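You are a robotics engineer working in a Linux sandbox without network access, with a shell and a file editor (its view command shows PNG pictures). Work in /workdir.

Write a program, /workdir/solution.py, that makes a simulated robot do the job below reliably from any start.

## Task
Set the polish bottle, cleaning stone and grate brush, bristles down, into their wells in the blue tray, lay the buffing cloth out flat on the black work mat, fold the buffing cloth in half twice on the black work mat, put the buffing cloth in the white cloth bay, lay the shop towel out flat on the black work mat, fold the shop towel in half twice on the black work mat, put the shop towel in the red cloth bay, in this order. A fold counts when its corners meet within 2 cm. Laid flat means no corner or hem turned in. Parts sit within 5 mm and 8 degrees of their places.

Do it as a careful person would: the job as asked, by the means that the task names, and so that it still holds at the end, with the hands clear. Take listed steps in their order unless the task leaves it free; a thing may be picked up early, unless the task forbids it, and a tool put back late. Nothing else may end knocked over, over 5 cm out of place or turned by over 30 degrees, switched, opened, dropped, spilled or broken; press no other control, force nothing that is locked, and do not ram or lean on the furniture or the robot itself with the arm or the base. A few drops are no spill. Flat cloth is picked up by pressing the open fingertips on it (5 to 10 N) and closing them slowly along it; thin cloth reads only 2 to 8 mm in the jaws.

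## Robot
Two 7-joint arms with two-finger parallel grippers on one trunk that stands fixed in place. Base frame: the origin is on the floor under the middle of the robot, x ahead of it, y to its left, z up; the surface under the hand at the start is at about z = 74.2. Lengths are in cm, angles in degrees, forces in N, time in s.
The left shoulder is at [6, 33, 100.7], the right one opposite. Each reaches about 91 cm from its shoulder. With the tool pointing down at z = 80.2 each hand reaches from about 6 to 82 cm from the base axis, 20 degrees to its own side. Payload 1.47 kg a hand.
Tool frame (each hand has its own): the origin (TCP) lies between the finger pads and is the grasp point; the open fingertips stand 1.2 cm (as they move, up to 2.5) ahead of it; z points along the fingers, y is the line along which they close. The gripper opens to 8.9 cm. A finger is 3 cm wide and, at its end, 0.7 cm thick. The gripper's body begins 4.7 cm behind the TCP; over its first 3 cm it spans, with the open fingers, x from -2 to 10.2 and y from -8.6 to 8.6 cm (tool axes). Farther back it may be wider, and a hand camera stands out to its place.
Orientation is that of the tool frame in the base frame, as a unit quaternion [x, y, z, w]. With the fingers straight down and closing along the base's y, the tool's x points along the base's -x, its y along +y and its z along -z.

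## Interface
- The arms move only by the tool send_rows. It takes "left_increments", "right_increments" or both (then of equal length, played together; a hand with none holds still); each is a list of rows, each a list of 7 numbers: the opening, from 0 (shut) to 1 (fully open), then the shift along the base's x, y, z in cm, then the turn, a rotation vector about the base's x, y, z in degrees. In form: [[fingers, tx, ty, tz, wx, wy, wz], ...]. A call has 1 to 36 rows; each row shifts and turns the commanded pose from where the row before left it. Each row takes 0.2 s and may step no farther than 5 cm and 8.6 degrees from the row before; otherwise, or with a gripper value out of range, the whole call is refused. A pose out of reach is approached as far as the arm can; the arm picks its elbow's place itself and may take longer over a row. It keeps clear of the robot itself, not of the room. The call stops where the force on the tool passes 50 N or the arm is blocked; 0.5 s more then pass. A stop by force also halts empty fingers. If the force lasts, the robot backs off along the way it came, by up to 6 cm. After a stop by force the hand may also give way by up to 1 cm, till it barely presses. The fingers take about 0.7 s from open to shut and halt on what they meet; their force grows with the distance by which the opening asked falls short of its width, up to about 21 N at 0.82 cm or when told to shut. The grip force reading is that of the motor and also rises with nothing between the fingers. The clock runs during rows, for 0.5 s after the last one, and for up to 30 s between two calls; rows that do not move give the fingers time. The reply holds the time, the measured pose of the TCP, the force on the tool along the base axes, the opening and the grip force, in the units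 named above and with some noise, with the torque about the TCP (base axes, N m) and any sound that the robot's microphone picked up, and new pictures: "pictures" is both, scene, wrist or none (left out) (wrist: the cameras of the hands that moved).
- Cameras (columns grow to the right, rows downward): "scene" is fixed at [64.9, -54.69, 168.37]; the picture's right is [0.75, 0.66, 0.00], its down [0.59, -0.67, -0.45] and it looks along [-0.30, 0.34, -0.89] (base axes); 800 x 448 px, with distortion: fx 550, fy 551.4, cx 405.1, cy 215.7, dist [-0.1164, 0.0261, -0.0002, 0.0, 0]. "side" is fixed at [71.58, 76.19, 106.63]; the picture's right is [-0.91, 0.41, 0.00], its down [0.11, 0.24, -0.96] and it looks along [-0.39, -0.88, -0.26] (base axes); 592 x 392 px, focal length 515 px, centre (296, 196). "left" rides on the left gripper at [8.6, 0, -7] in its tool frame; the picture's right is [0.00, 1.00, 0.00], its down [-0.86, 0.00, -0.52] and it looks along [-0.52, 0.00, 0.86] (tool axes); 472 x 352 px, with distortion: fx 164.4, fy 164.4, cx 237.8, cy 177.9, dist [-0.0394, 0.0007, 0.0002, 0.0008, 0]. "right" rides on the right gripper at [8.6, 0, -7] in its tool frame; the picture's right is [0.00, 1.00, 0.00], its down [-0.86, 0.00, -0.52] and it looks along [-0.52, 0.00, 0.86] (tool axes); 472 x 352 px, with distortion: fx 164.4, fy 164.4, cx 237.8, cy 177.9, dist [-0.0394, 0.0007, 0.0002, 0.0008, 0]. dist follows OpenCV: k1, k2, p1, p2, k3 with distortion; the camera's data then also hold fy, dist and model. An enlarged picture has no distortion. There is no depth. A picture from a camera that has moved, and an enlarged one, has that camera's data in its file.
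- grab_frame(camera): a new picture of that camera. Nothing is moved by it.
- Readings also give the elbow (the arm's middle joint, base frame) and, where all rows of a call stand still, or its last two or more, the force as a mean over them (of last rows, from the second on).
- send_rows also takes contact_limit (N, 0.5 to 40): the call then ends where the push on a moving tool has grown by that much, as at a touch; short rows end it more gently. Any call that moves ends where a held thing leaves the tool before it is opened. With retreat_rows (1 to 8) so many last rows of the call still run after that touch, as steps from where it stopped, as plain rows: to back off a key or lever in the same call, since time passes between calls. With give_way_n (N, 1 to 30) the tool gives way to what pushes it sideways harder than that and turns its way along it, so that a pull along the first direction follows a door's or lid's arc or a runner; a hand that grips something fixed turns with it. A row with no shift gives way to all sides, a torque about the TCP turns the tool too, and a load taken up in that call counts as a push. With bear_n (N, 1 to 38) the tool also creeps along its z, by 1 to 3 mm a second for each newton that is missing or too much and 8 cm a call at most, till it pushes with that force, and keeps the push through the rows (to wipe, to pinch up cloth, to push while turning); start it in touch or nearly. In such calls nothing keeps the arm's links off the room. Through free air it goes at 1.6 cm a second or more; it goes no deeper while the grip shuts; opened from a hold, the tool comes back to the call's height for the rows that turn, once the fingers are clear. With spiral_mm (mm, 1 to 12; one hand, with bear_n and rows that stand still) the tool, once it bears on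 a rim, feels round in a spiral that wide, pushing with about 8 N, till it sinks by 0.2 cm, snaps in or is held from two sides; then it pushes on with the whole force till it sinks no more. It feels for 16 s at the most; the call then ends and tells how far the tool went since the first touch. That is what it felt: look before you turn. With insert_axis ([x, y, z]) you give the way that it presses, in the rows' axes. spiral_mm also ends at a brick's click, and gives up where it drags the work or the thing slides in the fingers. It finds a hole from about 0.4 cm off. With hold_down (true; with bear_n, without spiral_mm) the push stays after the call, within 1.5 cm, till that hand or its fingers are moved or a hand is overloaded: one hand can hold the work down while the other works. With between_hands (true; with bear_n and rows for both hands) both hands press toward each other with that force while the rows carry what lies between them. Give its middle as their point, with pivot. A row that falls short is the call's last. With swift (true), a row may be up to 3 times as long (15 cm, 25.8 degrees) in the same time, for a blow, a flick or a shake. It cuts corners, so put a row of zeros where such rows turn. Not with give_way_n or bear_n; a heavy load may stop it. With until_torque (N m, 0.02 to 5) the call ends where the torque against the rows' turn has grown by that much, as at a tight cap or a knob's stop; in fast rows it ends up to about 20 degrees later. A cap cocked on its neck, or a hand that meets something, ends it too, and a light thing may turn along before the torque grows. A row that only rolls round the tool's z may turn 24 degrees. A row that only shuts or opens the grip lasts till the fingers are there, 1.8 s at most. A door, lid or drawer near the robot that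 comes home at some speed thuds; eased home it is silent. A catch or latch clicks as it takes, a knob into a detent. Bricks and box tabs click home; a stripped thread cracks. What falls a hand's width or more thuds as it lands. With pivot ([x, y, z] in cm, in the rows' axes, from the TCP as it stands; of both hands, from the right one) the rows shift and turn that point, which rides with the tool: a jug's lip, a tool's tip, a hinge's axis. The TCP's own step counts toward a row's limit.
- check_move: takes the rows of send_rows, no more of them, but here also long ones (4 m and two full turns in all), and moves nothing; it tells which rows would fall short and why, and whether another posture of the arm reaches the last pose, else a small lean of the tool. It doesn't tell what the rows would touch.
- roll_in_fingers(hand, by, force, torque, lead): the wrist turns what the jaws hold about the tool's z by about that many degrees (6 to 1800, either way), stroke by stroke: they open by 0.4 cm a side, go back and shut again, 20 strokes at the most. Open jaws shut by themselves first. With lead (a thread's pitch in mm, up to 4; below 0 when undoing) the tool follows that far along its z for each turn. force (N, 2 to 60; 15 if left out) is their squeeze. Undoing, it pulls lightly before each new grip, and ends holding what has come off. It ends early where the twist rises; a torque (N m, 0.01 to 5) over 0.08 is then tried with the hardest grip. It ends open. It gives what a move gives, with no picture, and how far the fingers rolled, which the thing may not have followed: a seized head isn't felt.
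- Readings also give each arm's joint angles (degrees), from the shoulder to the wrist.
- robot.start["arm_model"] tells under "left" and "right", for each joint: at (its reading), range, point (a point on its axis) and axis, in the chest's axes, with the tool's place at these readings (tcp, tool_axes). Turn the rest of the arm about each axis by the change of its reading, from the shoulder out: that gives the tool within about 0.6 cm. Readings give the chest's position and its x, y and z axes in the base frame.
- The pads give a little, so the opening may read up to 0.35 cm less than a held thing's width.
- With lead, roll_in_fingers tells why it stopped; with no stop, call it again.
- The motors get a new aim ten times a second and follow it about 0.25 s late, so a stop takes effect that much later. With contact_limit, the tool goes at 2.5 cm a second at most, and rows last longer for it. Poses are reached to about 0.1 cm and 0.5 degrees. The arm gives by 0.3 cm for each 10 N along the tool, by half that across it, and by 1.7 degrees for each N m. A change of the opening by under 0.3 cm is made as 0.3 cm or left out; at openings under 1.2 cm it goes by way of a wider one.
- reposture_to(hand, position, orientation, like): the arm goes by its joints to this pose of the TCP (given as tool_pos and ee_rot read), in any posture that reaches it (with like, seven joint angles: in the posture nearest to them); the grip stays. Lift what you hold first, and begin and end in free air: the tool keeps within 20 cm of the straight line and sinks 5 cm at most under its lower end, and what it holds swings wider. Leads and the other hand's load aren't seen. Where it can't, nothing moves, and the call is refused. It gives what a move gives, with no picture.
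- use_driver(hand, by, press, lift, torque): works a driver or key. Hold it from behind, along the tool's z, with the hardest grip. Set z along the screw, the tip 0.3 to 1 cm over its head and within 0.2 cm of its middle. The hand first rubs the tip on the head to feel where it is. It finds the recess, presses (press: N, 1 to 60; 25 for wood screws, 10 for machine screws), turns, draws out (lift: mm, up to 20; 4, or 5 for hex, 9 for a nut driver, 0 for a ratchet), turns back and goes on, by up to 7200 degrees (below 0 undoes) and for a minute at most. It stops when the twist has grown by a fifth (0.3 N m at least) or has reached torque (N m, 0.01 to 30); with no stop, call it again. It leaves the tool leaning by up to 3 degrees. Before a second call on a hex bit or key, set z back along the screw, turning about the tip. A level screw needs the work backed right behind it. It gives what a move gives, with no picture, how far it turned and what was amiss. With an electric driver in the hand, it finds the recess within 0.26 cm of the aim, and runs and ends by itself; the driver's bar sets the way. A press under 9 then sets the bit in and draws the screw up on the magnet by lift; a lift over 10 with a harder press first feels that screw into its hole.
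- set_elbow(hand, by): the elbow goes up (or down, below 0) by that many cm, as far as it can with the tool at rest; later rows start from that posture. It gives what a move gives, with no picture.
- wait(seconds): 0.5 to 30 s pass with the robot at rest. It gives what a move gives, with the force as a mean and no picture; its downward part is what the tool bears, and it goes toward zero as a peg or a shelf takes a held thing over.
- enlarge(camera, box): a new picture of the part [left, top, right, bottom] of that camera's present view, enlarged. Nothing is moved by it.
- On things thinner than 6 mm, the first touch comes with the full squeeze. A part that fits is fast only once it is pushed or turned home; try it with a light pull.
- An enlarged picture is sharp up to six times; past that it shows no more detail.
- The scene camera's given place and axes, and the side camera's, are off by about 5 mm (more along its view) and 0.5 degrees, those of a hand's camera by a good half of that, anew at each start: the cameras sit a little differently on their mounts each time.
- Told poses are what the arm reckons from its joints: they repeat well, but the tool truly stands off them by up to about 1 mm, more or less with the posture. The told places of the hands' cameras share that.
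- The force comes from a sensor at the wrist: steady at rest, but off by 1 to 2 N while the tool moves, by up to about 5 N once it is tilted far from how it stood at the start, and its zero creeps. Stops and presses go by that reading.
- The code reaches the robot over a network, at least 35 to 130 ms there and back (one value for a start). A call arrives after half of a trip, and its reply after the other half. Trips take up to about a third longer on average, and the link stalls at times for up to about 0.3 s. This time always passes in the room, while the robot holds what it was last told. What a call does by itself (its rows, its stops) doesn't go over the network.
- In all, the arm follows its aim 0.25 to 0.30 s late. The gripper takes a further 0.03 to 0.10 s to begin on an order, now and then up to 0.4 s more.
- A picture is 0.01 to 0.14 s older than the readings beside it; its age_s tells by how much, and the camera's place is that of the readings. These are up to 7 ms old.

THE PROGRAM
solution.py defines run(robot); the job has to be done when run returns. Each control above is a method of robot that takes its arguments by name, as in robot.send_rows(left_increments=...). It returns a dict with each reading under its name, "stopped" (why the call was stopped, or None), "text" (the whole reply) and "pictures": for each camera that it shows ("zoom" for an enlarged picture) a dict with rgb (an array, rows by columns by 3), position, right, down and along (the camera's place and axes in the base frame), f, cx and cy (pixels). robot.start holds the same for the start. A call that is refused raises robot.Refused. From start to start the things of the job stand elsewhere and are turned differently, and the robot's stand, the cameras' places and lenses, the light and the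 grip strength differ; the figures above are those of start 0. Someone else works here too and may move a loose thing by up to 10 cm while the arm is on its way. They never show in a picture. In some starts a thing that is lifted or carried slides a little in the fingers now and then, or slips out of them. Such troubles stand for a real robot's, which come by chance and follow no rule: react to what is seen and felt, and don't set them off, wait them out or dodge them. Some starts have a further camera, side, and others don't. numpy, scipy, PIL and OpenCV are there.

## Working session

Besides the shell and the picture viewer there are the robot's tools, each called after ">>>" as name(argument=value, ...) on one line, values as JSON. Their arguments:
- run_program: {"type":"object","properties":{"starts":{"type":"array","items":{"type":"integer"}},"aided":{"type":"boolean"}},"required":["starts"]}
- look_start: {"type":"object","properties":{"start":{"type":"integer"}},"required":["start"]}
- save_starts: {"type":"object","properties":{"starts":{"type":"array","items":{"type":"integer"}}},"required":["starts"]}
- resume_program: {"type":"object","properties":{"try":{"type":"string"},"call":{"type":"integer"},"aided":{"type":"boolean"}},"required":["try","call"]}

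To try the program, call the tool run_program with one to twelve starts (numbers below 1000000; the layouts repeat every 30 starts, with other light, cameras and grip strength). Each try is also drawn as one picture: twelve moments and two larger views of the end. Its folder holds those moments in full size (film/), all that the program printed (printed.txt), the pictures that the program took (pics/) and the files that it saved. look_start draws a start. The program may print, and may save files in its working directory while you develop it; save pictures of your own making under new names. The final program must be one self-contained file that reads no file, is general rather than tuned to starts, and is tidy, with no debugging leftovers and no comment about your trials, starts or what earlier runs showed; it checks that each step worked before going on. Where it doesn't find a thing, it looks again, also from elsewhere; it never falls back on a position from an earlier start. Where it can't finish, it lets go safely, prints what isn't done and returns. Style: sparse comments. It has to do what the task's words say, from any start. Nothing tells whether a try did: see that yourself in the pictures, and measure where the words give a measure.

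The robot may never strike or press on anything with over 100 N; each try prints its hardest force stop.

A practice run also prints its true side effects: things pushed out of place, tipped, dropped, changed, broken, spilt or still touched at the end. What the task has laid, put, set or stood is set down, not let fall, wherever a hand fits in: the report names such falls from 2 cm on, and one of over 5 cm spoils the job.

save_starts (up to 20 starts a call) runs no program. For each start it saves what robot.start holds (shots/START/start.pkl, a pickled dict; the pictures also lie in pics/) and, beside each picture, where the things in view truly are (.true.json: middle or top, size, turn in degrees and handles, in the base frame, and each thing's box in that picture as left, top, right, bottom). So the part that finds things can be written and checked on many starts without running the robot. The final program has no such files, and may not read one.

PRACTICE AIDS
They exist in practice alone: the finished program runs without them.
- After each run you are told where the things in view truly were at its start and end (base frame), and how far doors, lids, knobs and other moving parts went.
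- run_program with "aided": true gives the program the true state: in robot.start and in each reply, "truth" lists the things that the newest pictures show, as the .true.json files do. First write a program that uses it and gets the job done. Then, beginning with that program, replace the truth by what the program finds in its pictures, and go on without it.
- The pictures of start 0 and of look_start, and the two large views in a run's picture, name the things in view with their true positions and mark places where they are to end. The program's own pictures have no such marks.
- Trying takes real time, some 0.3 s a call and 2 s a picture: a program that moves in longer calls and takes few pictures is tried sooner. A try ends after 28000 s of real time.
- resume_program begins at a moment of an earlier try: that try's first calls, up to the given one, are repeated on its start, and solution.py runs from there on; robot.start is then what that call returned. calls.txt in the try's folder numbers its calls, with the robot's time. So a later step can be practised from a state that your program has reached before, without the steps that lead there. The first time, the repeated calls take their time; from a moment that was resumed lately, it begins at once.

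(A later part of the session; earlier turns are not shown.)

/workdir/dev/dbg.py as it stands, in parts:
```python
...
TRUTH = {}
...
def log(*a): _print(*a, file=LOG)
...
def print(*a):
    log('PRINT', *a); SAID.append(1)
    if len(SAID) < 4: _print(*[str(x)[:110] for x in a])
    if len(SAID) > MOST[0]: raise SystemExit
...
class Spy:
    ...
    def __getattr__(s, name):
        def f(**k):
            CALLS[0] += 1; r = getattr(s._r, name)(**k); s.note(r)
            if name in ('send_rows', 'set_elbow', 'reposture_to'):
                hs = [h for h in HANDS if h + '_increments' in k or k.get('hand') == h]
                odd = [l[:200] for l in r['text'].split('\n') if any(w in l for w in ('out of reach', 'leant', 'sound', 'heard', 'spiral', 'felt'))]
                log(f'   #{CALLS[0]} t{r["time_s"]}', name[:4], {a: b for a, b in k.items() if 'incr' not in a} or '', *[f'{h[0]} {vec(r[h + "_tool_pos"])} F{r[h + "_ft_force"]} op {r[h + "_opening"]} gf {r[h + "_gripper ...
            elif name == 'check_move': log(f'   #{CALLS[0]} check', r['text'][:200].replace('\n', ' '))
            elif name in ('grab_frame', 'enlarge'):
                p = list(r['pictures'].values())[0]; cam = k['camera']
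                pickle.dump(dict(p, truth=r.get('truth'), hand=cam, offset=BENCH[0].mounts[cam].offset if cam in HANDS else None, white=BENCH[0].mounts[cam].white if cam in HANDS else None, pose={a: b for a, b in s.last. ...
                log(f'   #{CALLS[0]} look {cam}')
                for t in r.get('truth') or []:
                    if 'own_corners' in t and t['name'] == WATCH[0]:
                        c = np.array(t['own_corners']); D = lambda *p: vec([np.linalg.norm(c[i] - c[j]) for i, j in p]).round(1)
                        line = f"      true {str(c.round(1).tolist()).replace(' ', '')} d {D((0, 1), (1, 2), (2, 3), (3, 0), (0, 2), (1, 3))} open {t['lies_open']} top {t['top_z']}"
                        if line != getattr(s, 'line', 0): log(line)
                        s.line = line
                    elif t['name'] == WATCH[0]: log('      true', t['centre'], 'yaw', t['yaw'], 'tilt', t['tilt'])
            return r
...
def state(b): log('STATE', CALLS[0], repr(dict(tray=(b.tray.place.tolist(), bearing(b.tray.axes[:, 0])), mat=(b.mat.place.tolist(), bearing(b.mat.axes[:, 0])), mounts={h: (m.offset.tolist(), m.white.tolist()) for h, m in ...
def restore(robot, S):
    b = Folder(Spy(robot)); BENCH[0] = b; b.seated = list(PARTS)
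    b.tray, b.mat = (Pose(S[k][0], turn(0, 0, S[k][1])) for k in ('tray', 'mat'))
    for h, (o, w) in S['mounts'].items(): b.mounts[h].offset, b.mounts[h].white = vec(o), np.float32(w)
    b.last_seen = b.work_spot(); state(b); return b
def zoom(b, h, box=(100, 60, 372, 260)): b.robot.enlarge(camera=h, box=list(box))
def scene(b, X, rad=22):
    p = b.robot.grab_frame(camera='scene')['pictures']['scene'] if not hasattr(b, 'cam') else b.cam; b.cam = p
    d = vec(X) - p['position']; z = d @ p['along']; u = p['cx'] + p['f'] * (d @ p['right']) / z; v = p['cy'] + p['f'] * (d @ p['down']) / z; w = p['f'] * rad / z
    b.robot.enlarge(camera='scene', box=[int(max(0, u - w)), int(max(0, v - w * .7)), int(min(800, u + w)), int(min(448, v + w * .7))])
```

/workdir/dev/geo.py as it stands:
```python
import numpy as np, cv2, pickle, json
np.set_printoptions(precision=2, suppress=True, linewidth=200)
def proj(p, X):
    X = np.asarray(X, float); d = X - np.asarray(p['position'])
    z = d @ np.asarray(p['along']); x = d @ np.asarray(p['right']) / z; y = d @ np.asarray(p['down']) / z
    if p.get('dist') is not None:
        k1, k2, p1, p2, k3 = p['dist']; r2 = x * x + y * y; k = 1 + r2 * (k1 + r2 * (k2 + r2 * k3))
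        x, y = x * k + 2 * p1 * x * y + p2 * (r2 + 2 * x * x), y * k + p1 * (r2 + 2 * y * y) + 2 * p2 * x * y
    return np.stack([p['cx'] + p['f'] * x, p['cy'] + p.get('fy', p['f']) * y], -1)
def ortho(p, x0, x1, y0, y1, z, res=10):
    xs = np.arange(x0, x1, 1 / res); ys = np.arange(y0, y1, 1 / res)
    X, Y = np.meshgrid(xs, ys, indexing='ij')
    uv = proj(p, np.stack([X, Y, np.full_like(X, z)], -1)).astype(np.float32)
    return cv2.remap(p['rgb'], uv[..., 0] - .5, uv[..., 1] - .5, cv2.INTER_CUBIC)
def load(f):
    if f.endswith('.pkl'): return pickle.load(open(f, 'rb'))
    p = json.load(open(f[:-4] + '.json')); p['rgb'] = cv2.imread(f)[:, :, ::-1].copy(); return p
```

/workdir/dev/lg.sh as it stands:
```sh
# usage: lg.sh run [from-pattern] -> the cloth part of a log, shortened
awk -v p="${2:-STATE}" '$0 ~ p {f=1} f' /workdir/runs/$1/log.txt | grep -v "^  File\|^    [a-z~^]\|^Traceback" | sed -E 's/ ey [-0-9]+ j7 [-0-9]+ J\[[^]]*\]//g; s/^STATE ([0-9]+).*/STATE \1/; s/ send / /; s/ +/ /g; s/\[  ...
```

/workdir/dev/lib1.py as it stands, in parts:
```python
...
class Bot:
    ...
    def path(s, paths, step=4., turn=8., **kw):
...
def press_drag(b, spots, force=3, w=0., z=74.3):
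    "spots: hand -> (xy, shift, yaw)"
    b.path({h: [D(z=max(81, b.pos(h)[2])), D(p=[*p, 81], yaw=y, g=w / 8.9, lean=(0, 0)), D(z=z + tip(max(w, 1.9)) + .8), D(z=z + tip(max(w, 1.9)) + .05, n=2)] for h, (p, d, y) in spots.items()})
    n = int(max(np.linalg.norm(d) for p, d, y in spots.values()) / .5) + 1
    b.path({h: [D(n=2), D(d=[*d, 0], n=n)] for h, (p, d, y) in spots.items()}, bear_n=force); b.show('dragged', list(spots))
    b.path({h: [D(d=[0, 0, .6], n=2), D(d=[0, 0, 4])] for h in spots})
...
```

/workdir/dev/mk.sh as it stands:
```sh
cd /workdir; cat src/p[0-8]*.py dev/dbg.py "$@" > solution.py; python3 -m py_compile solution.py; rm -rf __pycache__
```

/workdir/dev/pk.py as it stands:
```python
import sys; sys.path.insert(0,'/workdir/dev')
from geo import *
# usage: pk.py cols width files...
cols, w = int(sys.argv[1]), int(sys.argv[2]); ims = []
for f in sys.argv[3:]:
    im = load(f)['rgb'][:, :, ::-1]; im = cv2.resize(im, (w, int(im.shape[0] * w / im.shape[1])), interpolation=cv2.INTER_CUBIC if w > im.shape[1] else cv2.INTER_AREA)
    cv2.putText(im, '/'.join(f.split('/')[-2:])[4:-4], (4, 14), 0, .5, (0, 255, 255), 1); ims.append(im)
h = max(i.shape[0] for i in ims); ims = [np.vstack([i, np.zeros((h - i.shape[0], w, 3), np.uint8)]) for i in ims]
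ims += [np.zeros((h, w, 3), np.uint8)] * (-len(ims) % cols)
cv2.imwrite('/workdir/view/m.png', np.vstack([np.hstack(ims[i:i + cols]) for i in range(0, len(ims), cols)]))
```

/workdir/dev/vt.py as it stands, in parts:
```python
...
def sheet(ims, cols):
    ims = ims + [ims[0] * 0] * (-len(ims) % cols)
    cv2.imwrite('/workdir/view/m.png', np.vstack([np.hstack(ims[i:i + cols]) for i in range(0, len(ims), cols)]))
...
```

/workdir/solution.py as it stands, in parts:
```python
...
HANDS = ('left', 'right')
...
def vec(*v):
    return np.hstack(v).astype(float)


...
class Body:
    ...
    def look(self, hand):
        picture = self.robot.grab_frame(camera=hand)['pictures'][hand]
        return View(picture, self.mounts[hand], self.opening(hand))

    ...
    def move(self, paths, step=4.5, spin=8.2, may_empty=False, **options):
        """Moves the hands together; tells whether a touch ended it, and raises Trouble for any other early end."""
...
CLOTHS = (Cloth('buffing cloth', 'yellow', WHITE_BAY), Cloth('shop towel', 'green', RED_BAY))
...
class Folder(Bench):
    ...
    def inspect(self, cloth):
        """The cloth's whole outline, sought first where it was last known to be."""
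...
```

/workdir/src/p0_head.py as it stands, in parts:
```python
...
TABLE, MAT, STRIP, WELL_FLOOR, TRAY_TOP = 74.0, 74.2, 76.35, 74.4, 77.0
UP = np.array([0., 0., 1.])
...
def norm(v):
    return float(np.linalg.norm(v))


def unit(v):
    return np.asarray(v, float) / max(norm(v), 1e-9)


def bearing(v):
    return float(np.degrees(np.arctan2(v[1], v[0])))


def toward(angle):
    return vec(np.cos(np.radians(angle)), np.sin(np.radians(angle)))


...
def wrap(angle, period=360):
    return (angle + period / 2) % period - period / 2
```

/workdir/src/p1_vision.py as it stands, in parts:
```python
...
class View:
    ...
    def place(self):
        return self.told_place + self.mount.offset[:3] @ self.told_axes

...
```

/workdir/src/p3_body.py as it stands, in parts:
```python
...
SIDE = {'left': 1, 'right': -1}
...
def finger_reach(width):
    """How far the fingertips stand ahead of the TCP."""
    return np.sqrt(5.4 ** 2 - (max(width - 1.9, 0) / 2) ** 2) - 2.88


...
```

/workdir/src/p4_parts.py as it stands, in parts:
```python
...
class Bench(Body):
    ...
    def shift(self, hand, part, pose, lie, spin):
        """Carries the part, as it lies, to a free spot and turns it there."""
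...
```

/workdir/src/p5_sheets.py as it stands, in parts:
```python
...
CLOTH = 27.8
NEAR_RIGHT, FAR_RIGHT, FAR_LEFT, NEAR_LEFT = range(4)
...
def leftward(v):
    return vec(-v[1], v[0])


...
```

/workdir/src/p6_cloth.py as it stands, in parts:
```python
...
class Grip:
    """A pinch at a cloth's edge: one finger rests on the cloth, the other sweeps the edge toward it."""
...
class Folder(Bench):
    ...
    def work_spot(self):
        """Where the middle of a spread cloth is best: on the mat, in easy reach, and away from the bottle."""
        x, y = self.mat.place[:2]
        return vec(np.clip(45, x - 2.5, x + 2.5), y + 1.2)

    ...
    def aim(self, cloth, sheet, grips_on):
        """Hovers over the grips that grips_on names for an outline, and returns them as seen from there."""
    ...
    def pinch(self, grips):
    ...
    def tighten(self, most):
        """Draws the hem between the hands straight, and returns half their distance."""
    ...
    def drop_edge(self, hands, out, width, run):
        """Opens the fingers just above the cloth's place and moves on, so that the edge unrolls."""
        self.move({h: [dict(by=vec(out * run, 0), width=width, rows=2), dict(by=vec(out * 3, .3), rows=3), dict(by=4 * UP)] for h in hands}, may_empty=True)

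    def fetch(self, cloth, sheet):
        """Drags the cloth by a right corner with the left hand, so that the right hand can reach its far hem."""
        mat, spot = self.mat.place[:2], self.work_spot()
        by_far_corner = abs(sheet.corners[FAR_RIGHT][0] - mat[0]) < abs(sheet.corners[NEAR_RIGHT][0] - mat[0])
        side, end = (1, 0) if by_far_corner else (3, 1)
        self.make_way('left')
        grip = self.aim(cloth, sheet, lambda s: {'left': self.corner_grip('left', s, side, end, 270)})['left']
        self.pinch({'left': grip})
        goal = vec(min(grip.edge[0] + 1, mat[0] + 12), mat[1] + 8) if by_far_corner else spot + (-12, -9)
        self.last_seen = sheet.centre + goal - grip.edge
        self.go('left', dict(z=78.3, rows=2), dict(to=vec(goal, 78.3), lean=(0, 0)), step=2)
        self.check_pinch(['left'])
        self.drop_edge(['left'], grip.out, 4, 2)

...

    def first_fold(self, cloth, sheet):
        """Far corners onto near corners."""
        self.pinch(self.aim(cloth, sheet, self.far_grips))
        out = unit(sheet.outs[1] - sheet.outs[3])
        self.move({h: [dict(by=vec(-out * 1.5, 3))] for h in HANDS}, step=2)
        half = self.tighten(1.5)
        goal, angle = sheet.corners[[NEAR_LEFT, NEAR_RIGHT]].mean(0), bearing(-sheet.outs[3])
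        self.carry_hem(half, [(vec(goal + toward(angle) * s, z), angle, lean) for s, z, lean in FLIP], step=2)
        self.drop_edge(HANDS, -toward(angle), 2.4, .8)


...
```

View /workdir/runs/055_start3/film.png

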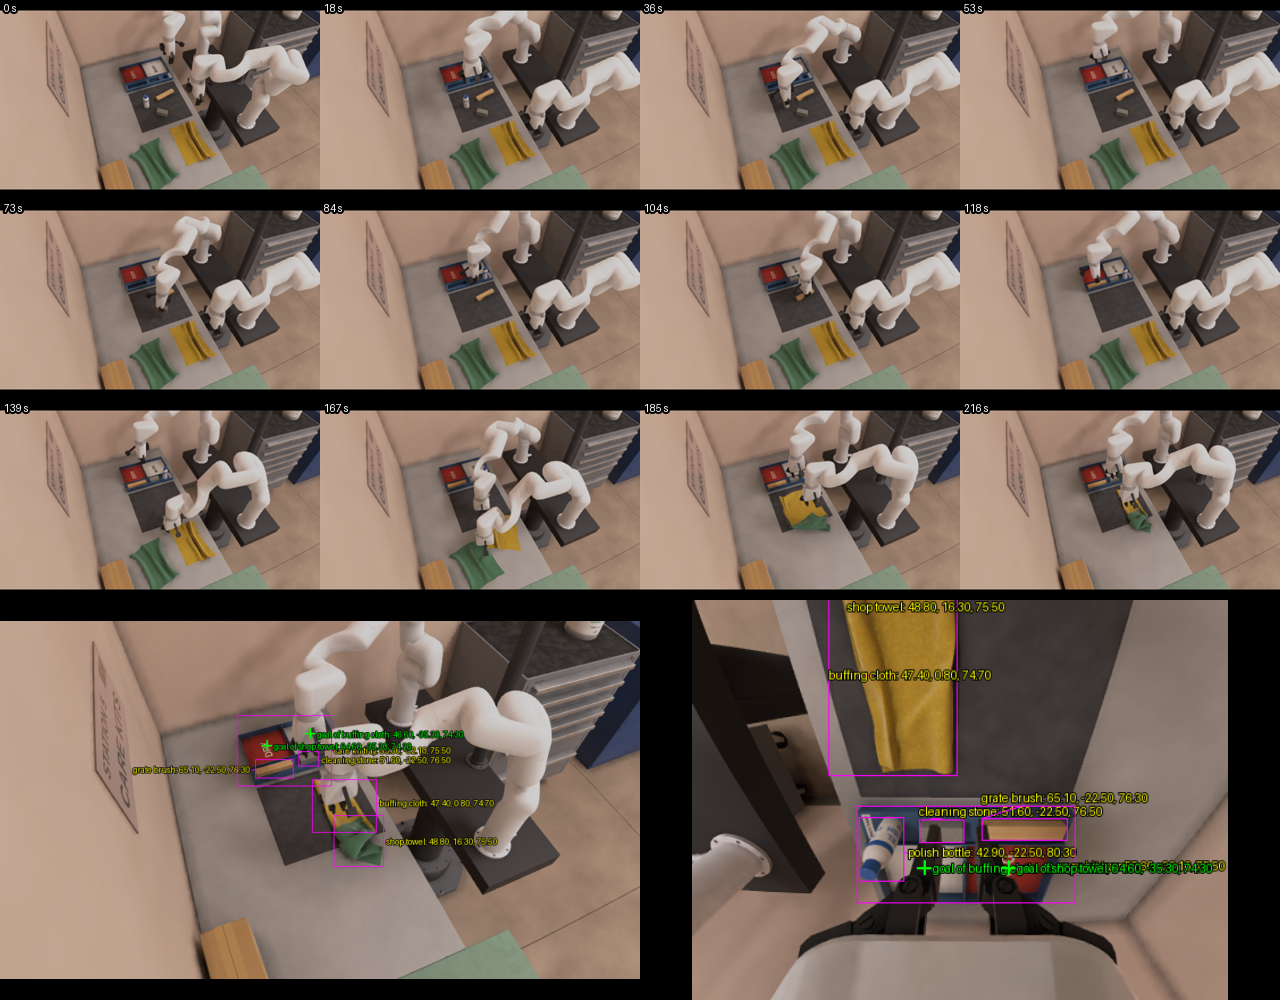

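```bash
cd /workdir; ls runs/055_start0/v1*.pkl runs/055_start9/v09*.pkl | xargs -n1 basename | tr '\n' ' '; python3 dev/sv.py 3 14 055_start9:0:92,93 055_start0:0:102,103 055_start0:0:122,123; cp view/m.png view/a.png; python3 dev/pk.py 3 504 runs/055_start9/v095.pkl runs/055_start9/v096.pkl runs/055_start0/v122.pkl; python3 -c "
import cv2,numpy as np
a=cv2.imread('view/a.png');b=cv2.imread('view/m.png');cv2.imwrite('view/m.png',np.vstack([a,b]))"
```

```text
v102.pkl v103.pkl v105.pkl v106.pkl v122.pkl v123.pkl v092.pkl v093.pkl v095.pkl v096.pkl 055_start9:0:92,93 whole True area 705 sides [26.79 27.54 27.22 27.26] gaps [0.14 0.24 0.45 0.38] open 0.96 z [74.3 74.3 74.3 74.3] 75.6
055_start0:0:102,103 whole True area 700 sides [26.73 27.61 27.06 27.  ] gaps [0.19 0.33 0.33 0.25] open 0.94 z [74.3 74.3 74.3 74.3] 75.6
055_start0:0:122,123 whole True area 357 sides [13.12 27.77 13.96 27.53] gaps [0.14 0.61 0.62 0.5 ] open 0.49 z [74.3 74.3 75.8 75.5] 75.8
```

View /workdir/view/m.png

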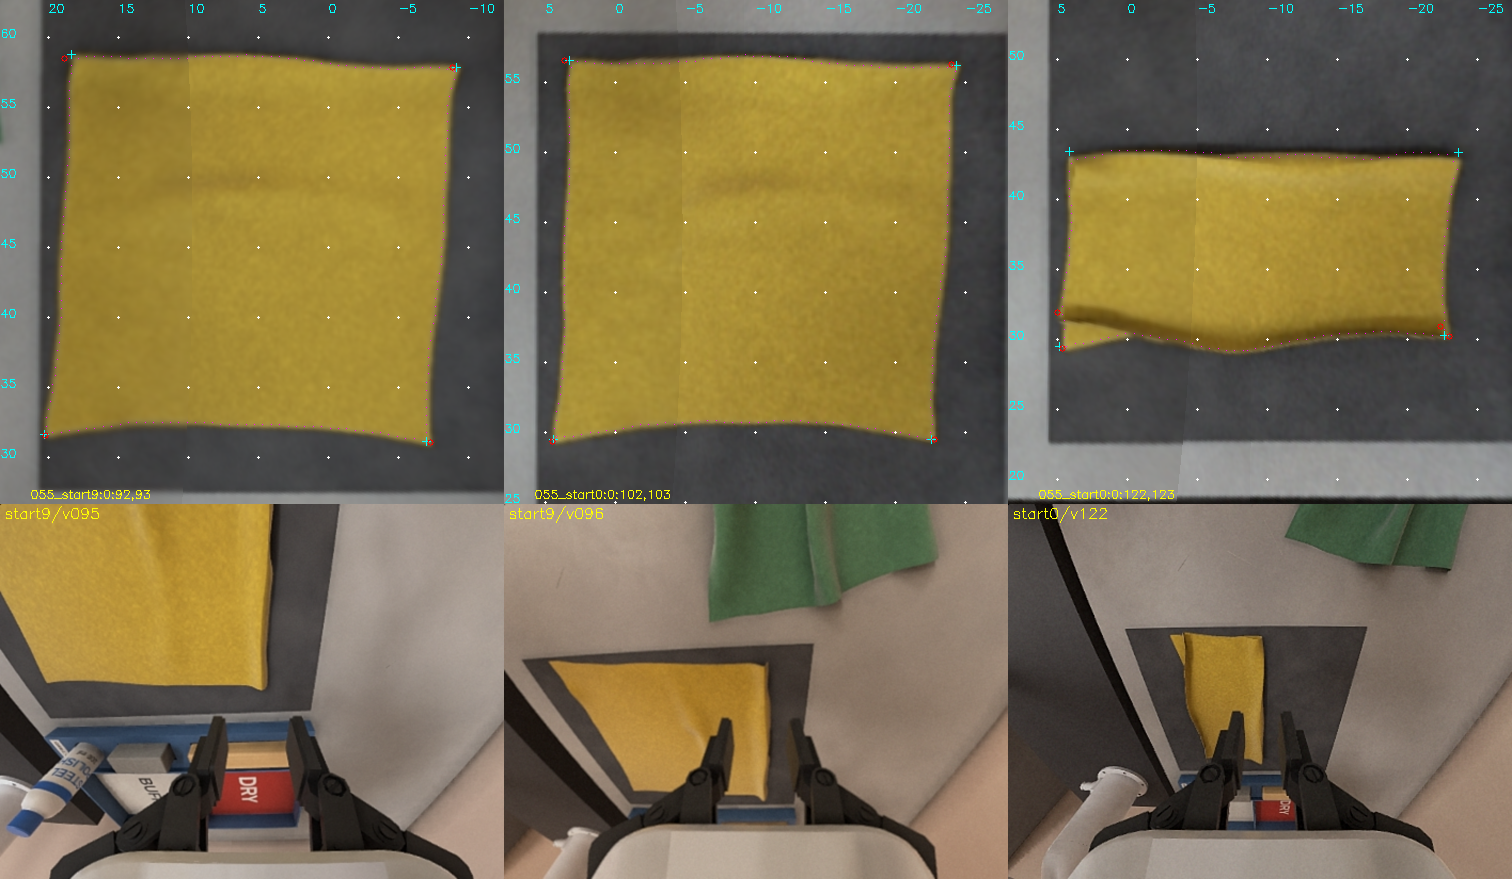

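```bash
cd /workdir; python3 - <<'E'
p='/workdir/dev/dbg.py'; s=open(p).read()
a=s.index("def scene(b")
s=s[:a]+'''CAMS = {}
def peek(b, X, rad=9, cam='side'):
    if cam not in CAMS: CAMS[cam] = b.robot.grab_frame(camera=cam)['pictures'][cam]
    p = CAMS[cam]; H, W = p['rgb'].shape[:2]
    d = vec(X) - p['position']; z = d @ p['along']; u = p['cx'] + p['f'] * (d @ p['right']) / z; v = p['cy'] + p['f'] * (d @ p['down']) / z; w = p['f'] * rad / z
    b.robot.enlarge(camera=cam, box=[int(max(0, u - w)), int(max(0, v - w * .6)), int(min(W, u + w)), int(min(H, v + w * .6))])
def true(cloth): return np.array(TRUTH[cloth.name]['own_corners'])
'''
open(p,'w').write(s)
E
cat > dev/rs.sh <<'E'
# usage: rs.sh run body.py -> solution.py that resumes with the state of that run
cd /workdir; echo "S = $(grep -h '^STATE' runs/$1/log.txt | head -1 | sed -E 's/^STATE ([0-9]+ )?//')" > /tmp/S.py
cat >> /tmp/S.py <<'F'
def run(robot):
    b = restore(robot, S)
    try: body(b)
    except Exception: print(traceback.format_exc()[-100:]); log(traceback.format_exc())
F
sh dev/mk.sh /tmp/S.py $2
E
cat > dev/x1.py <<'E'
def body(b):
    cloth = CLOTHS[0]; WATCH[0] = cloth.name; b.look('left'); c = true(cloth)
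    P = {'left': c[3, :2] + (0, -1.7), 'right': c[2, :2] + (0, 1.7)}; X = c[3] + (-2, -1, 1)
    peek(b, X, 8)
    b.move({h: [dict(to=vec(P[h] + (-.9, 0), z), width=0) for z in (84, 78.6)] for h in HANDS}); peek(b, X, 8)
    b.move({h: [dict(to=vec(P[h] + (-1.2, 0), 77.4), rows=2), dict(to=vec(P[h] + (-1.7, 0), 76.8), rows=2)] for h in HANDS}); peek(b, X, 8)
    b.move({h: [dict(rows=2), dict(by=(1.5, 0, 0), rows=4)] for h in HANDS}, bear_n=3); peek(b, X, 8)
    b.move({h: [dict(by=(0, 0, .6), rows=2), dict(by=(0, 0, 4))] for h in HANDS}, may_empty=True); peek(b, X, 8)
    b.robot.wait(seconds=8); peek(b, X, 8)
    b.inspect(cloth)
E
sh dev/rs.sh 055_start0 dev/x1.py
```

```text
(no output)
```

>>> resume_program(try="runs/055_start0", call=103, aided=true)

```text
start 0: the program ran to its end; ended at 208 s after 16 calls; force stops 0; side effects: none; picture: runs/056_start0/film.png
truly, at the start (base frame, cm): polish bottle middle [46.0, -0.5, 80.1], turned 168.0 degrees; cleaning stone middle [33.0, -6.5, 76.3], turned -17.0 degrees; grate brush middle [51.1, -21.3, 76.1], turned -60.0 degrees; buffing cloth middle [29.9, 26.3, 74.5], its own corners [[19.6, 39.8, 74.1], [20.8, 13.5, 74.1], [39.4, 12.4, 74.1], [40.0, 38.9, 74.1]], 64% lying open; black work mat top [40.6, -11.1, 74.2], turned -90.0 degrees; white cloth bay top [31.6, -45.3, 74.3], turned -90.0 degrees; shop towel middle [59.6, 26.7, 74.9], its own corners [[54.1, 40.9, 74.1], [45.8, 15.9, 74.2], [67.5, 12.9, 74.1], [72.2, 38.2, 74.1]], 61% lying open; red cloth bay top [49.6, -45.3, 74.3], turned -90.0 degrees; care kit tray middle [40.6, -42.1, 75.5], turned -90.0 degrees
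truly, at the end (base frame, cm): polish bottle middle [27.8, -32.5, 80.3], turned 168.0 degrees; cleaning stone middle [36.6, -32.5, 76.5], turned -90.0 degrees; grate brush middle [50.1, -32.5, 76.3], turned -90.0 degrees; buffing cloth middle [44.3, -9.8, 74.3], its own corners [[30.0, 4.8, 74.3], [29.9, -23.0, 74.3], [58.0, -23.8, 74.3], [58.1, 3.5, 74.3]], 97% lying open; black work mat top [40.6, -11.1, 74.2], turned -90.0 degrees; white cloth bay top [31.6, -45.3, 74.3], turned -90.0 degrees; shop towel middle [59.6, 26.7, 74.9], its own corners [[54.1, 40.9, 74.1], [45.8, 15.9, 74.2], [67.5, 12.9, 74.1], [72.2, 38.2, 74.1]], 61% lying open; red cloth bay top [49.6, -45.3, 74.3], turned -90.0 degrees; care kit tray middle [40.6, -42.1, 75.5], turned -90.0 degrees
```

```bash
cd /workdir; sh dev/lg.sh 056_start0 | grep -v "look"; python3 dev/pk.py 3 480 $(ls runs/056_start0/v*.pkl | sed -n '3,8p')
```

```text
STATE 0
 true [[29.4,4.5,74.3],[29.5,-22.8,74.3],[56.3,-24.0,74.3],[56.6,3.6,74.3]] d [27.3 26.8 27.6 27.2 39.2 37.8] open 0.94 top 75.6
 #4 t192.1 l [55.7 1.89 78.63] F[0.0,-0.1,0.0] op 0.0 gf 16.3 r [55.31 -22.22 78.63] F[-0.2,0.1,0.6] op 0.0 gf 16.4 
 #6 t193.8 l [54.85 1.95 76.82] F[0.1,-0.3,-0.1] op 0.0 gf 15.7 r [54.63 -22.31 76.86] F[0.0,0.4,0.1] op 0.0 gf 16.0 
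 true [[29.4,4.5,74.3],[29.5,-22.8,74.3],[57.0,-23.9,74.3],[57.1,3.5,74.3]] d [27.3 27.5 27.4 27.7 39.6 38.1] open 0.96 top 75.6
 #8 t195.7 {'bear_n': 3} l [56.21 1.85 76.73] F[-3.0,-0.4,4.6] op 0.0 gf 16.4 r [56.1 -22.26 76.73] F[-2.9,0.1,4.1] op 0.0 gf 16.3 
 true [[30.0,4.8,74.3],[29.9,-23.0,74.3],[58.1,-23.8,74.3],[58.2,3.5,74.3]] d [27.8 28.2 27.3 28.2 40.1 38.8] open 0.98 top 75.6
 #10 t196.9 l [56.23 1.97 81.16] F[0.2,0.2,-0.2] op 0.0 gf 16.0 r [56.1 -22.31 81.24] F[-0.7,-0.1,0.5] op 0.0 gf 16.9 
 true [[30.0,4.8,74.3],[29.9,-23.0,74.3],[58.0,-23.8,74.3],[58.1,3.5,74.3]] d [27.8 28.1 27.3 28.1 40. 38.7] open 0.97 top 75.6
inspect (buffing cloth)
 #14 t208.3 l [43.25 2. 94.07] F[-0.3,-0.3,0.0] op 0.0 gf 16.3 r [43.21 -22.06 93.99] F[0.3,0.1,0.4] op 0.0 gf 16.4 
 -> inspect [area 721 corners [[29.9,-22.9],[57.8,-24.1],[57.8,3.3],[30.2,4.7]] sides [27.92 27.35 27.65 27.64] gaps [0.21 0.38 0.2 0.2 ]]
```

View /workdir/view/m.png

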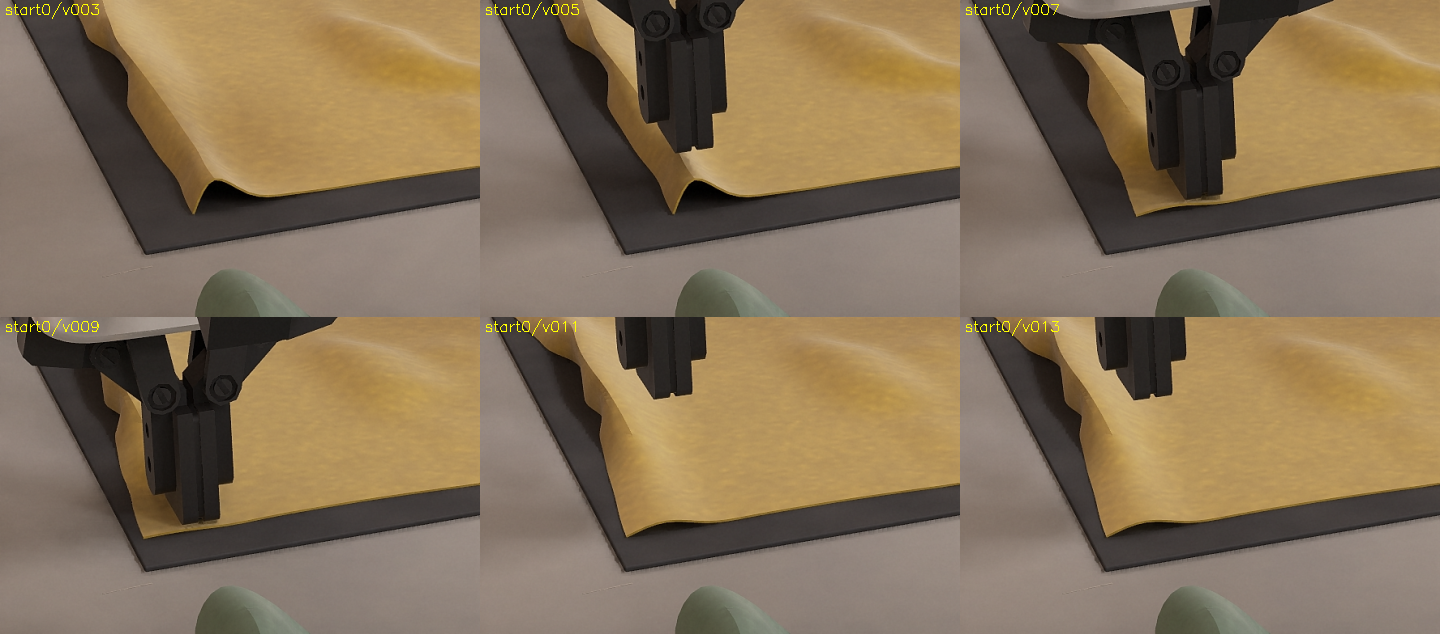

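```bash
cd /workdir; python3 - <<'E'
p='src/p6_cloth.py'; s=open(p).read()
s=s.replace('''    def first_fold(self''','''    def press_drag(self, strokes, shift, layers=1):
        """Shut fingers come down on the cloth along their stations, press on it, and draw it along."""
        touch = MAT + finger_reach(0) - .1 + .1 * layers
        paths = {h: [dict(to=vec(xy, touch + up), yaw=yaw, lean=(0, 0), width=0, rows=2) for xy, up in way] for h, (way, yaw) in strokes.items()}
        self.move({h: [dict(path[0], z=max(80, touch + 2.5))] + path for h, path in paths.items()})
        self.move({h: [dict(rows=2), dict(by=vec(shift[h], 0), rows=int(2 * norm(shift[h])) + 1)] for h in strokes}, bear_n=3)
        self.move({h: [dict(by=.6 * UP, rows=2), dict(z=80)] for h in strokes}, may_empty=True)

    def iron(self, sheet):
        """Unrolls the arch that the pinch leaves along the far hem."""
        out = sheet.outs[1]
        for marks in ((9.5, 26), (1.8, 18.3)):
            strokes = {}
            for h, yaw, mark in zip(('right', 'left'), (-90, 270), marks):
                edge = sheet.edge(sheet.corners[FAR_RIGHT] + leftward(out) * mark * sheet.sides[1] / CLOTH, out)
                strokes[h] = [(edge - out * inward, up) for inward, up in ((.2, 1.7), (.9, 1), (1.6, .5), (2, .1))], yaw + bearing(out)
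            self.press_drag(strokes, {h: out * 1.3 for h in HANDS})

    def first_fold(self''')
s=s.replace("self.drop_edge(HANDS, -toward(angle), 2.4, .8)","self.smooth_off(HANDS, -toward(angle), 2)")
s=s.replace('''    def fetch(self''','''    def smooth_off(self, hands, ahead, layers):
        """Lets a folded edge go, and strokes it flat with the trailing finger."""
        low = MAT + finger_reach(2.4) + .25 + .1 * layers
        self.move({h: [dict(by=vec(ahead * .8, 0), width=2.4, rows=2), dict(by=vec(ahead * 1.6, 0), z=low + .5, lean=(0, 0), rows=3),
                       dict(by=vec(ahead * 1, 0), z=low, rows=2), dict(by=vec(ahead * 2, 0), rows=3), dict(z=81)] for h in hands}, may_empty=True)

    def fetch(self''')
open(p,'w').write(s)
E
cat > dev/x1.py <<'E'
def body(b):
    cloth = CLOTHS[0]; sheet = b.inspect(cloth); c = true(cloth); X = c[3] + (-2, -5, 1)
    b.iron(sheet); sheet = b.inspect(cloth); peek(b, X, 12); state(b)
    X = c[0] + (2, -3, 1); off = b.smooth_off
    def spy(*a): peek(b, X, 10); off(*a); peek(b, X, 10)
    b.smooth_off = spy
    b.first_fold(cloth, sheet); sheet = b.inspect(cloth); state(b)
E
sh dev/rs.sh 055_start0 dev/x1.py
```

```text
(no output)
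```

>>> resume_program(try="runs/055_start0", call=103, aided=true)

```text
start 0: the program ran to its end; ended at 230 s after 32 calls; force stops 0; side effects: none; picture: runs/057_start0/film.png
truly, at the start (base frame, cm): polish bottle middle [46.0, -0.5, 80.1], turned 168.0 degrees; cleaning stone middle [33.0, -6.5, 76.3], turned -17.0 degrees; grate brush middle [51.1, -21.3, 76.1], turned -60.0 degrees; buffing cloth middle [29.9, 26.3, 74.5], its own corners [[19.6, 39.8, 74.1], [20.8, 13.5, 74.1], [39.4, 12.4, 74.1], [40.0, 38.9, 74.1]], 64% lying open; black work mat top [40.6, -11.1, 74.2], turned -90.0 degrees; white cloth bay top [31.6, -45.3, 74.3], turned -90.0 degrees; shop towel middle [59.6, 26.7, 74.9], its own corners [[54.1, 40.9, 74.1], [45.8, 15.9, 74.2], [67.5, 12.9, 74.1], [72.2, 38.2, 74.1]], 61% lying open; red cloth bay top [49.6, -45.3, 74.3], turned -90.0 degrees; care kit tray middle [40.6, -42.1, 75.5], turned -90.0 degrees
truly, at the end (base frame, cm): polish bottle middle [27.8, -32.5, 80.3], turned 168.0 degrees; cleaning stone middle [36.6, -32.5, 76.5], turned -90.0 degrees; grate brush middle [50.1, -32.5, 76.3], turned -90.0 degrees; buffing cloth middle [36.8, -9.3, 74.4], its own corners [[30.0, 4.9, 74.3], [30.3, -23.1, 74.3], [30.2, -22.5, 75.6], [31.4, 4.9, 75.5]], 50% lying open; black work mat top [40.6, -11.1, 74.2], turned -90.0 degrees; white cloth bay top [31.6, -45.3, 74.3], turned -90.0 degrees; shop towel middle [59.6, 26.7, 74.9], its own corners [[54.1, 40.9, 74.1], [45.8, 15.9, 74.2], [67.5, 12.9, 74.1], [72.2, 38.2, 74.1]], 61% lying open; red cloth bay top [49.6, -45.3, 74.3], turned -90.0 degrees; care kit tray middle [40.6, -42.1, 75.5], turned -90.0 degrees
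```

```bash
cd /workdir; sh dev/lg.sh 057_start0 STATE 170 | grep -v "^ #.*look\|^aim\|^pinch"; python3 dev/pk.py 3 520 $(grep "look side" runs/057_start0/log.txt | tail -n +2 | sed -E 's/ *#([0-9]+).*/\1/' | xargs printf "runs/057_start0/v%03d.pkl ")
```

```text
STATE 0
inspect (buffing cloth)
 #1 t191.4 l [43.04 2. 94.05] F[0.4,-0.3,-0.2] op 0.0 gf 16.0 r [43.02 -21.96 94.04] F[-0.4,0.1,1.0] op 0.0 gf 16.2 
 true [[29.4,4.5,74.3],[29.5,-22.8,74.3],[56.3,-24.0,74.3],[56.6,3.6,74.3]] d [27.3 26.8 27.6 27.2 39.2 37.8] open 0.94 top 75.6
 -> inspect [area 700 corners [[29.7,-22.6],[56.1,-24.3],[56.5,3.4],[29.4,4.3]] sides [26.45 27.7 27.06 26.94] gaps [0. 0.24 0.41 0.18]]
 #4 t194.8 l [54.44 1.6 76.79] F[0.1,0.0,0.4] op 0.0 gf 17.0 r [54.74 -14.76 77.08] F[1.5,-0.4,4.3] op 0.0 gf 16.7 
 #5 t196.4 {'bear_n': 3} l [55.62 1.54 76.77] F[-1.7,-0.4,2.6] op 0.0 gf 16.7 r [55.87 -14.86 76.84] F[-0.2,-0.1,0.2] op 0.0 gf 16.6 
 #6 t197.8 l [55.74 1.64 79.91] F[0.2,-0.2,0.1] op 0.0 gf 16.0 r [55.91 -14.85 80.04] F[0.3,0.3,0.4] op 0.0 gf 16.1 
 #7 t200.4 l [54.92 -6.12 77.21] F[2.2,-0.1,4.9] op 0.0 gf 16.5 r [54.08 -22.43 76.79] F[-0.1,0.0,0.6] op 0.0 gf 16.9 
 #8 t202.0 {'bear_n': 3} l [56.08 -6.07 76.89] F[-0.1,0.0,0.1] op 0.0 gf 15.7 r [55.41 -22.49 76.71] F[-3.4,0.1,5.6] op 0.0 gf 17.2 
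 #9 t203.3 l [56.05 -6.13 80.05] F[0.1,-0.2,0.3] op 0.0 gf 16.9 r [55.4 -22.47 79.9 ] F[0.1,0.3,0.3] op 0.0 gf 15.7 
inspect (buffing cloth)
 #10 t205.3 l [42.92 2.16 93.94] F[-0.3,0.0,-0.1] op 0.0 gf 16.3 r [42.95 -22.11 93.93] F[-0.3,0.4,1.2] op 0.0 gf 16.7 
 true [[30.0,4.9,74.3],[29.9,-23.0,74.3],[58.0,-23.5,74.3],[57.7,3.0,74.3]] d [27.9 28.1 26.5 27.8 39.9 38.1] open 0.96 top 76.1
 -> inspect [area 702 corners [[30.0,-22.8],[57.7,-23.8],[57.3,3.0],[30.1,4.7]] sides [27.65 26.85 27.35 27.54] gaps [0.15 0.43 0.34 0.28]]
STATE 14
first_fold (buffing cloth [area 702 corners [[30.0,-22.8],[57.7,-23.8],[57.3,3.0],[30.1,4.7]] sides [27.65 26.85 27.35 27.54] gaps [0.15 0.43 0.34 0.28]])
 #15 t208.0 l [56.13 1.11 86.16] F[0.1,-0.2,0.0] op 0.0 gf 15.8 r [56.45 -22.08 86.07] F[-0.1,0.3,0.8] op 0.0 gf 16.8 
 -> aim {right:[[57.75 -22.14] yaw -90] left:[[57.45 1.29] yaw 270]}
 #18 t210.2 l [56.53 1.36 77.27] F[0.0,0.0,0.3] op 4.61 gf 0.1 r [56.89 -22.17 77.36] F[0.4,0.1,0.6] op 4.54 gf 0.1 
 #19 t211.4 l [56.59 1.33 76.76] F[0.1,-0.3,0.1] op 4.61 gf 0.2 r [56.71 -22.18 76.74] F[-0.3,0.6,0.7] op 4.54 gf 0.0 
 #20 t214.4 {'bear_n': 6} l [54.9 1.25 76.79] F[1.6,-0.6,4.0] op 0.67 gf 2.2 r [55.07 -22.14 76.73] F[1.8,-0.6,4.3] op 0.58 gf 0.0 
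 #21 t215.4 l [54.7 1.28 76.8 ] F[1.8,-0.4,2.0] op 0.67 gf 2.6 r [54.85 -22.12 76.74] F[1.6,-0.2,2.8] op 0.58 gf 0.0 
 #22 t216.4 l [54.7 1.28 76.77] F[0.8,-0.4,2.3] op 0.19 gf 18.5 r [54.86 -22.11 76.73] F[1.0,-0.4,2.6] op 0.19 gf 21.5 
 #23 t217.6 l [53.12 1.35 79.71] F[-0.1,-0.4,0.3] op 0.19 gf 18.2 r [53.33 -22.13 79.6 ] F[0.0,0.0,0.4] op 0.19 gf 20.8 
tighten (1.50)
 #24 t219.4 {'contact_limit': 2} l [53.12 1.67 79.69] F[0.1,-1.5,-0.1] op 0.19 gf 17.7 r [53.32 -22.54 79.62] F[-0.2,1.7,0.4] op 0.19 gf 21.0 6 (left hand): the force on 
 #25 t220.4 l [53.12 1.68 79.69] F[0.1,-1.3,0.1] op 0.19 gf 17.5 r [53.32 -22.51 79.61] F[-0.4,1.5,0.6] op 0.19 gf 21.0 
 -> tighten 12.10
 #26 t224.3 l [32.82 2.99 78.27] F[0.0,-0.1,0.3] op 0.19 gf 18.3 r [32.53 -21.11 78.27] F[0.1,0.3,0.1] op 0.19 gf 21.3 
 true [[30.0,4.9,74.3],[30.2,-23.0,74.3],[33.1,-22.6,75.9],[33.4,4.9,75.9]] d [27.9 3.3 27.5 3.8 27.7 28.1] open 0.48 top 77.3
 #28 t227.2 l [27.38 3.02 81.11] F[0.4,-0.7,0.1] op 2.4 gf 0.1 r [27.14 -21.1 81.04] F[-0.5,0.4,0.2] op 2.4 gf 0.1 
 true [[30.0,4.9,74.3],[30.3,-23.1,74.3],[30.2,-22.5,75.6],[31.4,4.9,75.5]] d [28. 1.4 27.4 1.8 27.4 28. ] open 0.5 top 75.8
inspect (buffing cloth)
 #30 t229.9 l [43.85 2.44 93.9 ] F[0.1,-0.2,0.3] op 2.4 gf 0.0 r [43.88 -21.5 94.04] F[-0.2,0.3,0.2] op 2.4 gf 0.1 
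 -> inspect [area 372 corners [[29.4,-22.8],[43.3,-23.9],[44.1,3.9],[30.2,4.9]] sides [13.99 27.85 13.95 27.71] gaps [0.23 0.28 0.61 0.37]]
STATE 32
```

View /workdir/view/m.png

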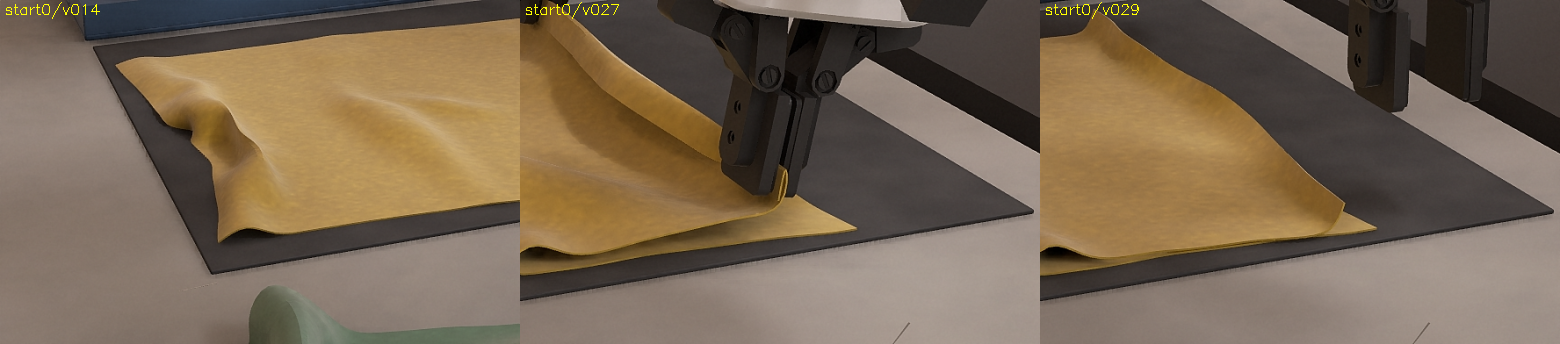

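```bash
cd /workdir; cat > dev/x2.py <<'E'
def diag(b, sheet, bites):
    G = {}
    for h, k, yaw in (('right', 1, -135), ('left', 2, 135)):
        out = unit(sheet.outs[k] + sheet.outs[k - 1]); g = G[h] = Grip(sheet.corners[k] + out * .15, out, yaw + wrap(bearing(out) + 90 - yaw, 180))
        g.bite = bites[h]; g.widths = np.linspace(g.bite + 1.2, .7, 10)
    return G
def both(b, pts, half, Y=(135, -135), **k):
    b.move({h: [dict(to=vec(p[0], p[1] + SIDE[h] * half, p[2]), yaw=y, lean=(0, 0)) for p in pts] for h, y in zip(HANDS, Y)}, **k)
def body(b):
    cloth = CLOTHS[0]; b.last_seen = b.mat.place[:2] + (0, 34); sheet = b.inspect(cloth)
    G = b.aim(cloth, sheet, lambda s: diag(b, s, BITES)); b.pinch(G)
    b.move({h: [dict(by=(-1, 0, 3))] for h in HANDS}, step=2); half = b.tighten(3); zoom(b, 'left'); zoom(b, 'right')
    x, y = b.last_seen = b.work_spot(); m = (b.place('left') + b.place('right')) / 2
    both(b, [(36, m[1] - 2, 104), (x - 18, y, 104)], half, step=3)
    both(b, [(x - 13, y, 101.5), (x + 5, y, 84), (x + 11, y, 79.3)], half, step=2); X = (x + 11, y + 8, 75.5); peek(b, X, 12)
    b.move({h: [dict(by=(1, SIDE[h] * 1, 0), width=4), dict(by=(.7, SIDE[h] * .7, 1), rows=2), dict(by=4 * UP)] for h in HANDS}, may_empty=True); peek(b, X, 12)
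    zoom(b, 'left'); zoom(b, 'right')
    b.inspect(cloth); state(b)
BITES = {'left': 4.6, 'right': 3.4}
E
cat > dev/zs.sh <<'E'
# usage: zs.sh run cols width [pattern] -> sheet of the enlarged pictures of a run
cd /workdir; python3 dev/pk.py $2 $3 $(grep -E "#[0-9]+ ${4:-zoom}" runs/$1/log.txt | sed -E 's/ *#([0-9]+).*/\1/' | xargs printf "runs/$1/v%03d.pkl ")
E
sed -i "s/log(f'   #{CALLS\[0\]} look {cam}')/log(f'   #{CALLS[0]} {\"look\" if name == \"grab_frame\" else \"zoom\"} {cam}')/" dev/dbg.py
sh dev/rs.sh 055_start0 dev/x2.py
```

```text
(no output)
```

>>> resume_program(try="runs/055_start0", call=84, aided=true)

```text
start 0: the program ran to its end; ended at 193 s after 27 calls; force stops 0; side effects: none; picture: runs/058_start0/film.png
truly, at the start (base frame, cm): polish bottle middle [46.0, -0.5, 80.1], turned 168.0 degrees; cleaning stone middle [33.0, -6.5, 76.3], turned -17.0 degrees; grate brush middle [51.1, -21.3, 76.1], turned -60.0 degrees; buffing cloth middle [29.9, 26.3, 74.5], its own corners [[19.6, 39.8, 74.1], [20.8, 13.5, 74.1], [39.4, 12.4, 74.1], [40.0, 38.9, 74.1]], 64% lying open; black work mat top [40.6, -11.1, 74.2], turned -90.0 degrees; white cloth bay top [31.6, -45.3, 74.3], turned -90.0 degrees; shop towel middle [59.6, 26.7, 74.9], its own corners [[54.1, 40.9, 74.1], [45.8, 15.9, 74.2], [67.5, 12.9, 74.1], [72.2, 38.2, 74.1]], 61% lying open; red cloth bay top [49.6, -45.3, 74.3], turned -90.0 degrees; care kit tray middle [40.6, -42.1, 75.5], turned -90.0 degrees
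truly, at the end (base frame, cm): polish bottle middle [27.8, -32.5, 80.3], turned 168.0 degrees; cleaning stone middle [36.6, -32.5, 76.5], turned -90.0 degrees; grate brush middle [50.1, -32.5, 76.3], turned -90.0 degrees; buffing cloth middle [45.5, -8.0, 74.5], its own corners [[32.8, 7.4, 74.1], [31.2, -20.1, 74.3], [55.3, -22.4, 74.3], [56.7, 2.9, 74.3]], 87% lying open; black work mat top [40.6, -11.1, 74.2], turned -90.0 degrees; white cloth bay top [31.6, -45.3, 74.3], turned -90.0 degrees; shop towel middle [59.6, 26.7, 74.9], its own corners [[54.1, 40.9, 74.1], [45.8, 15.9, 74.2], [67.5, 12.9, 74.1], [72.2, 38.2, 74.1]], 61% lying open; red cloth bay top [49.6, -45.3, 74.3], turned -90.0 degrees; care kit tray middle [40.6, -42.1, 75.5], turned -90.0 degrees
```

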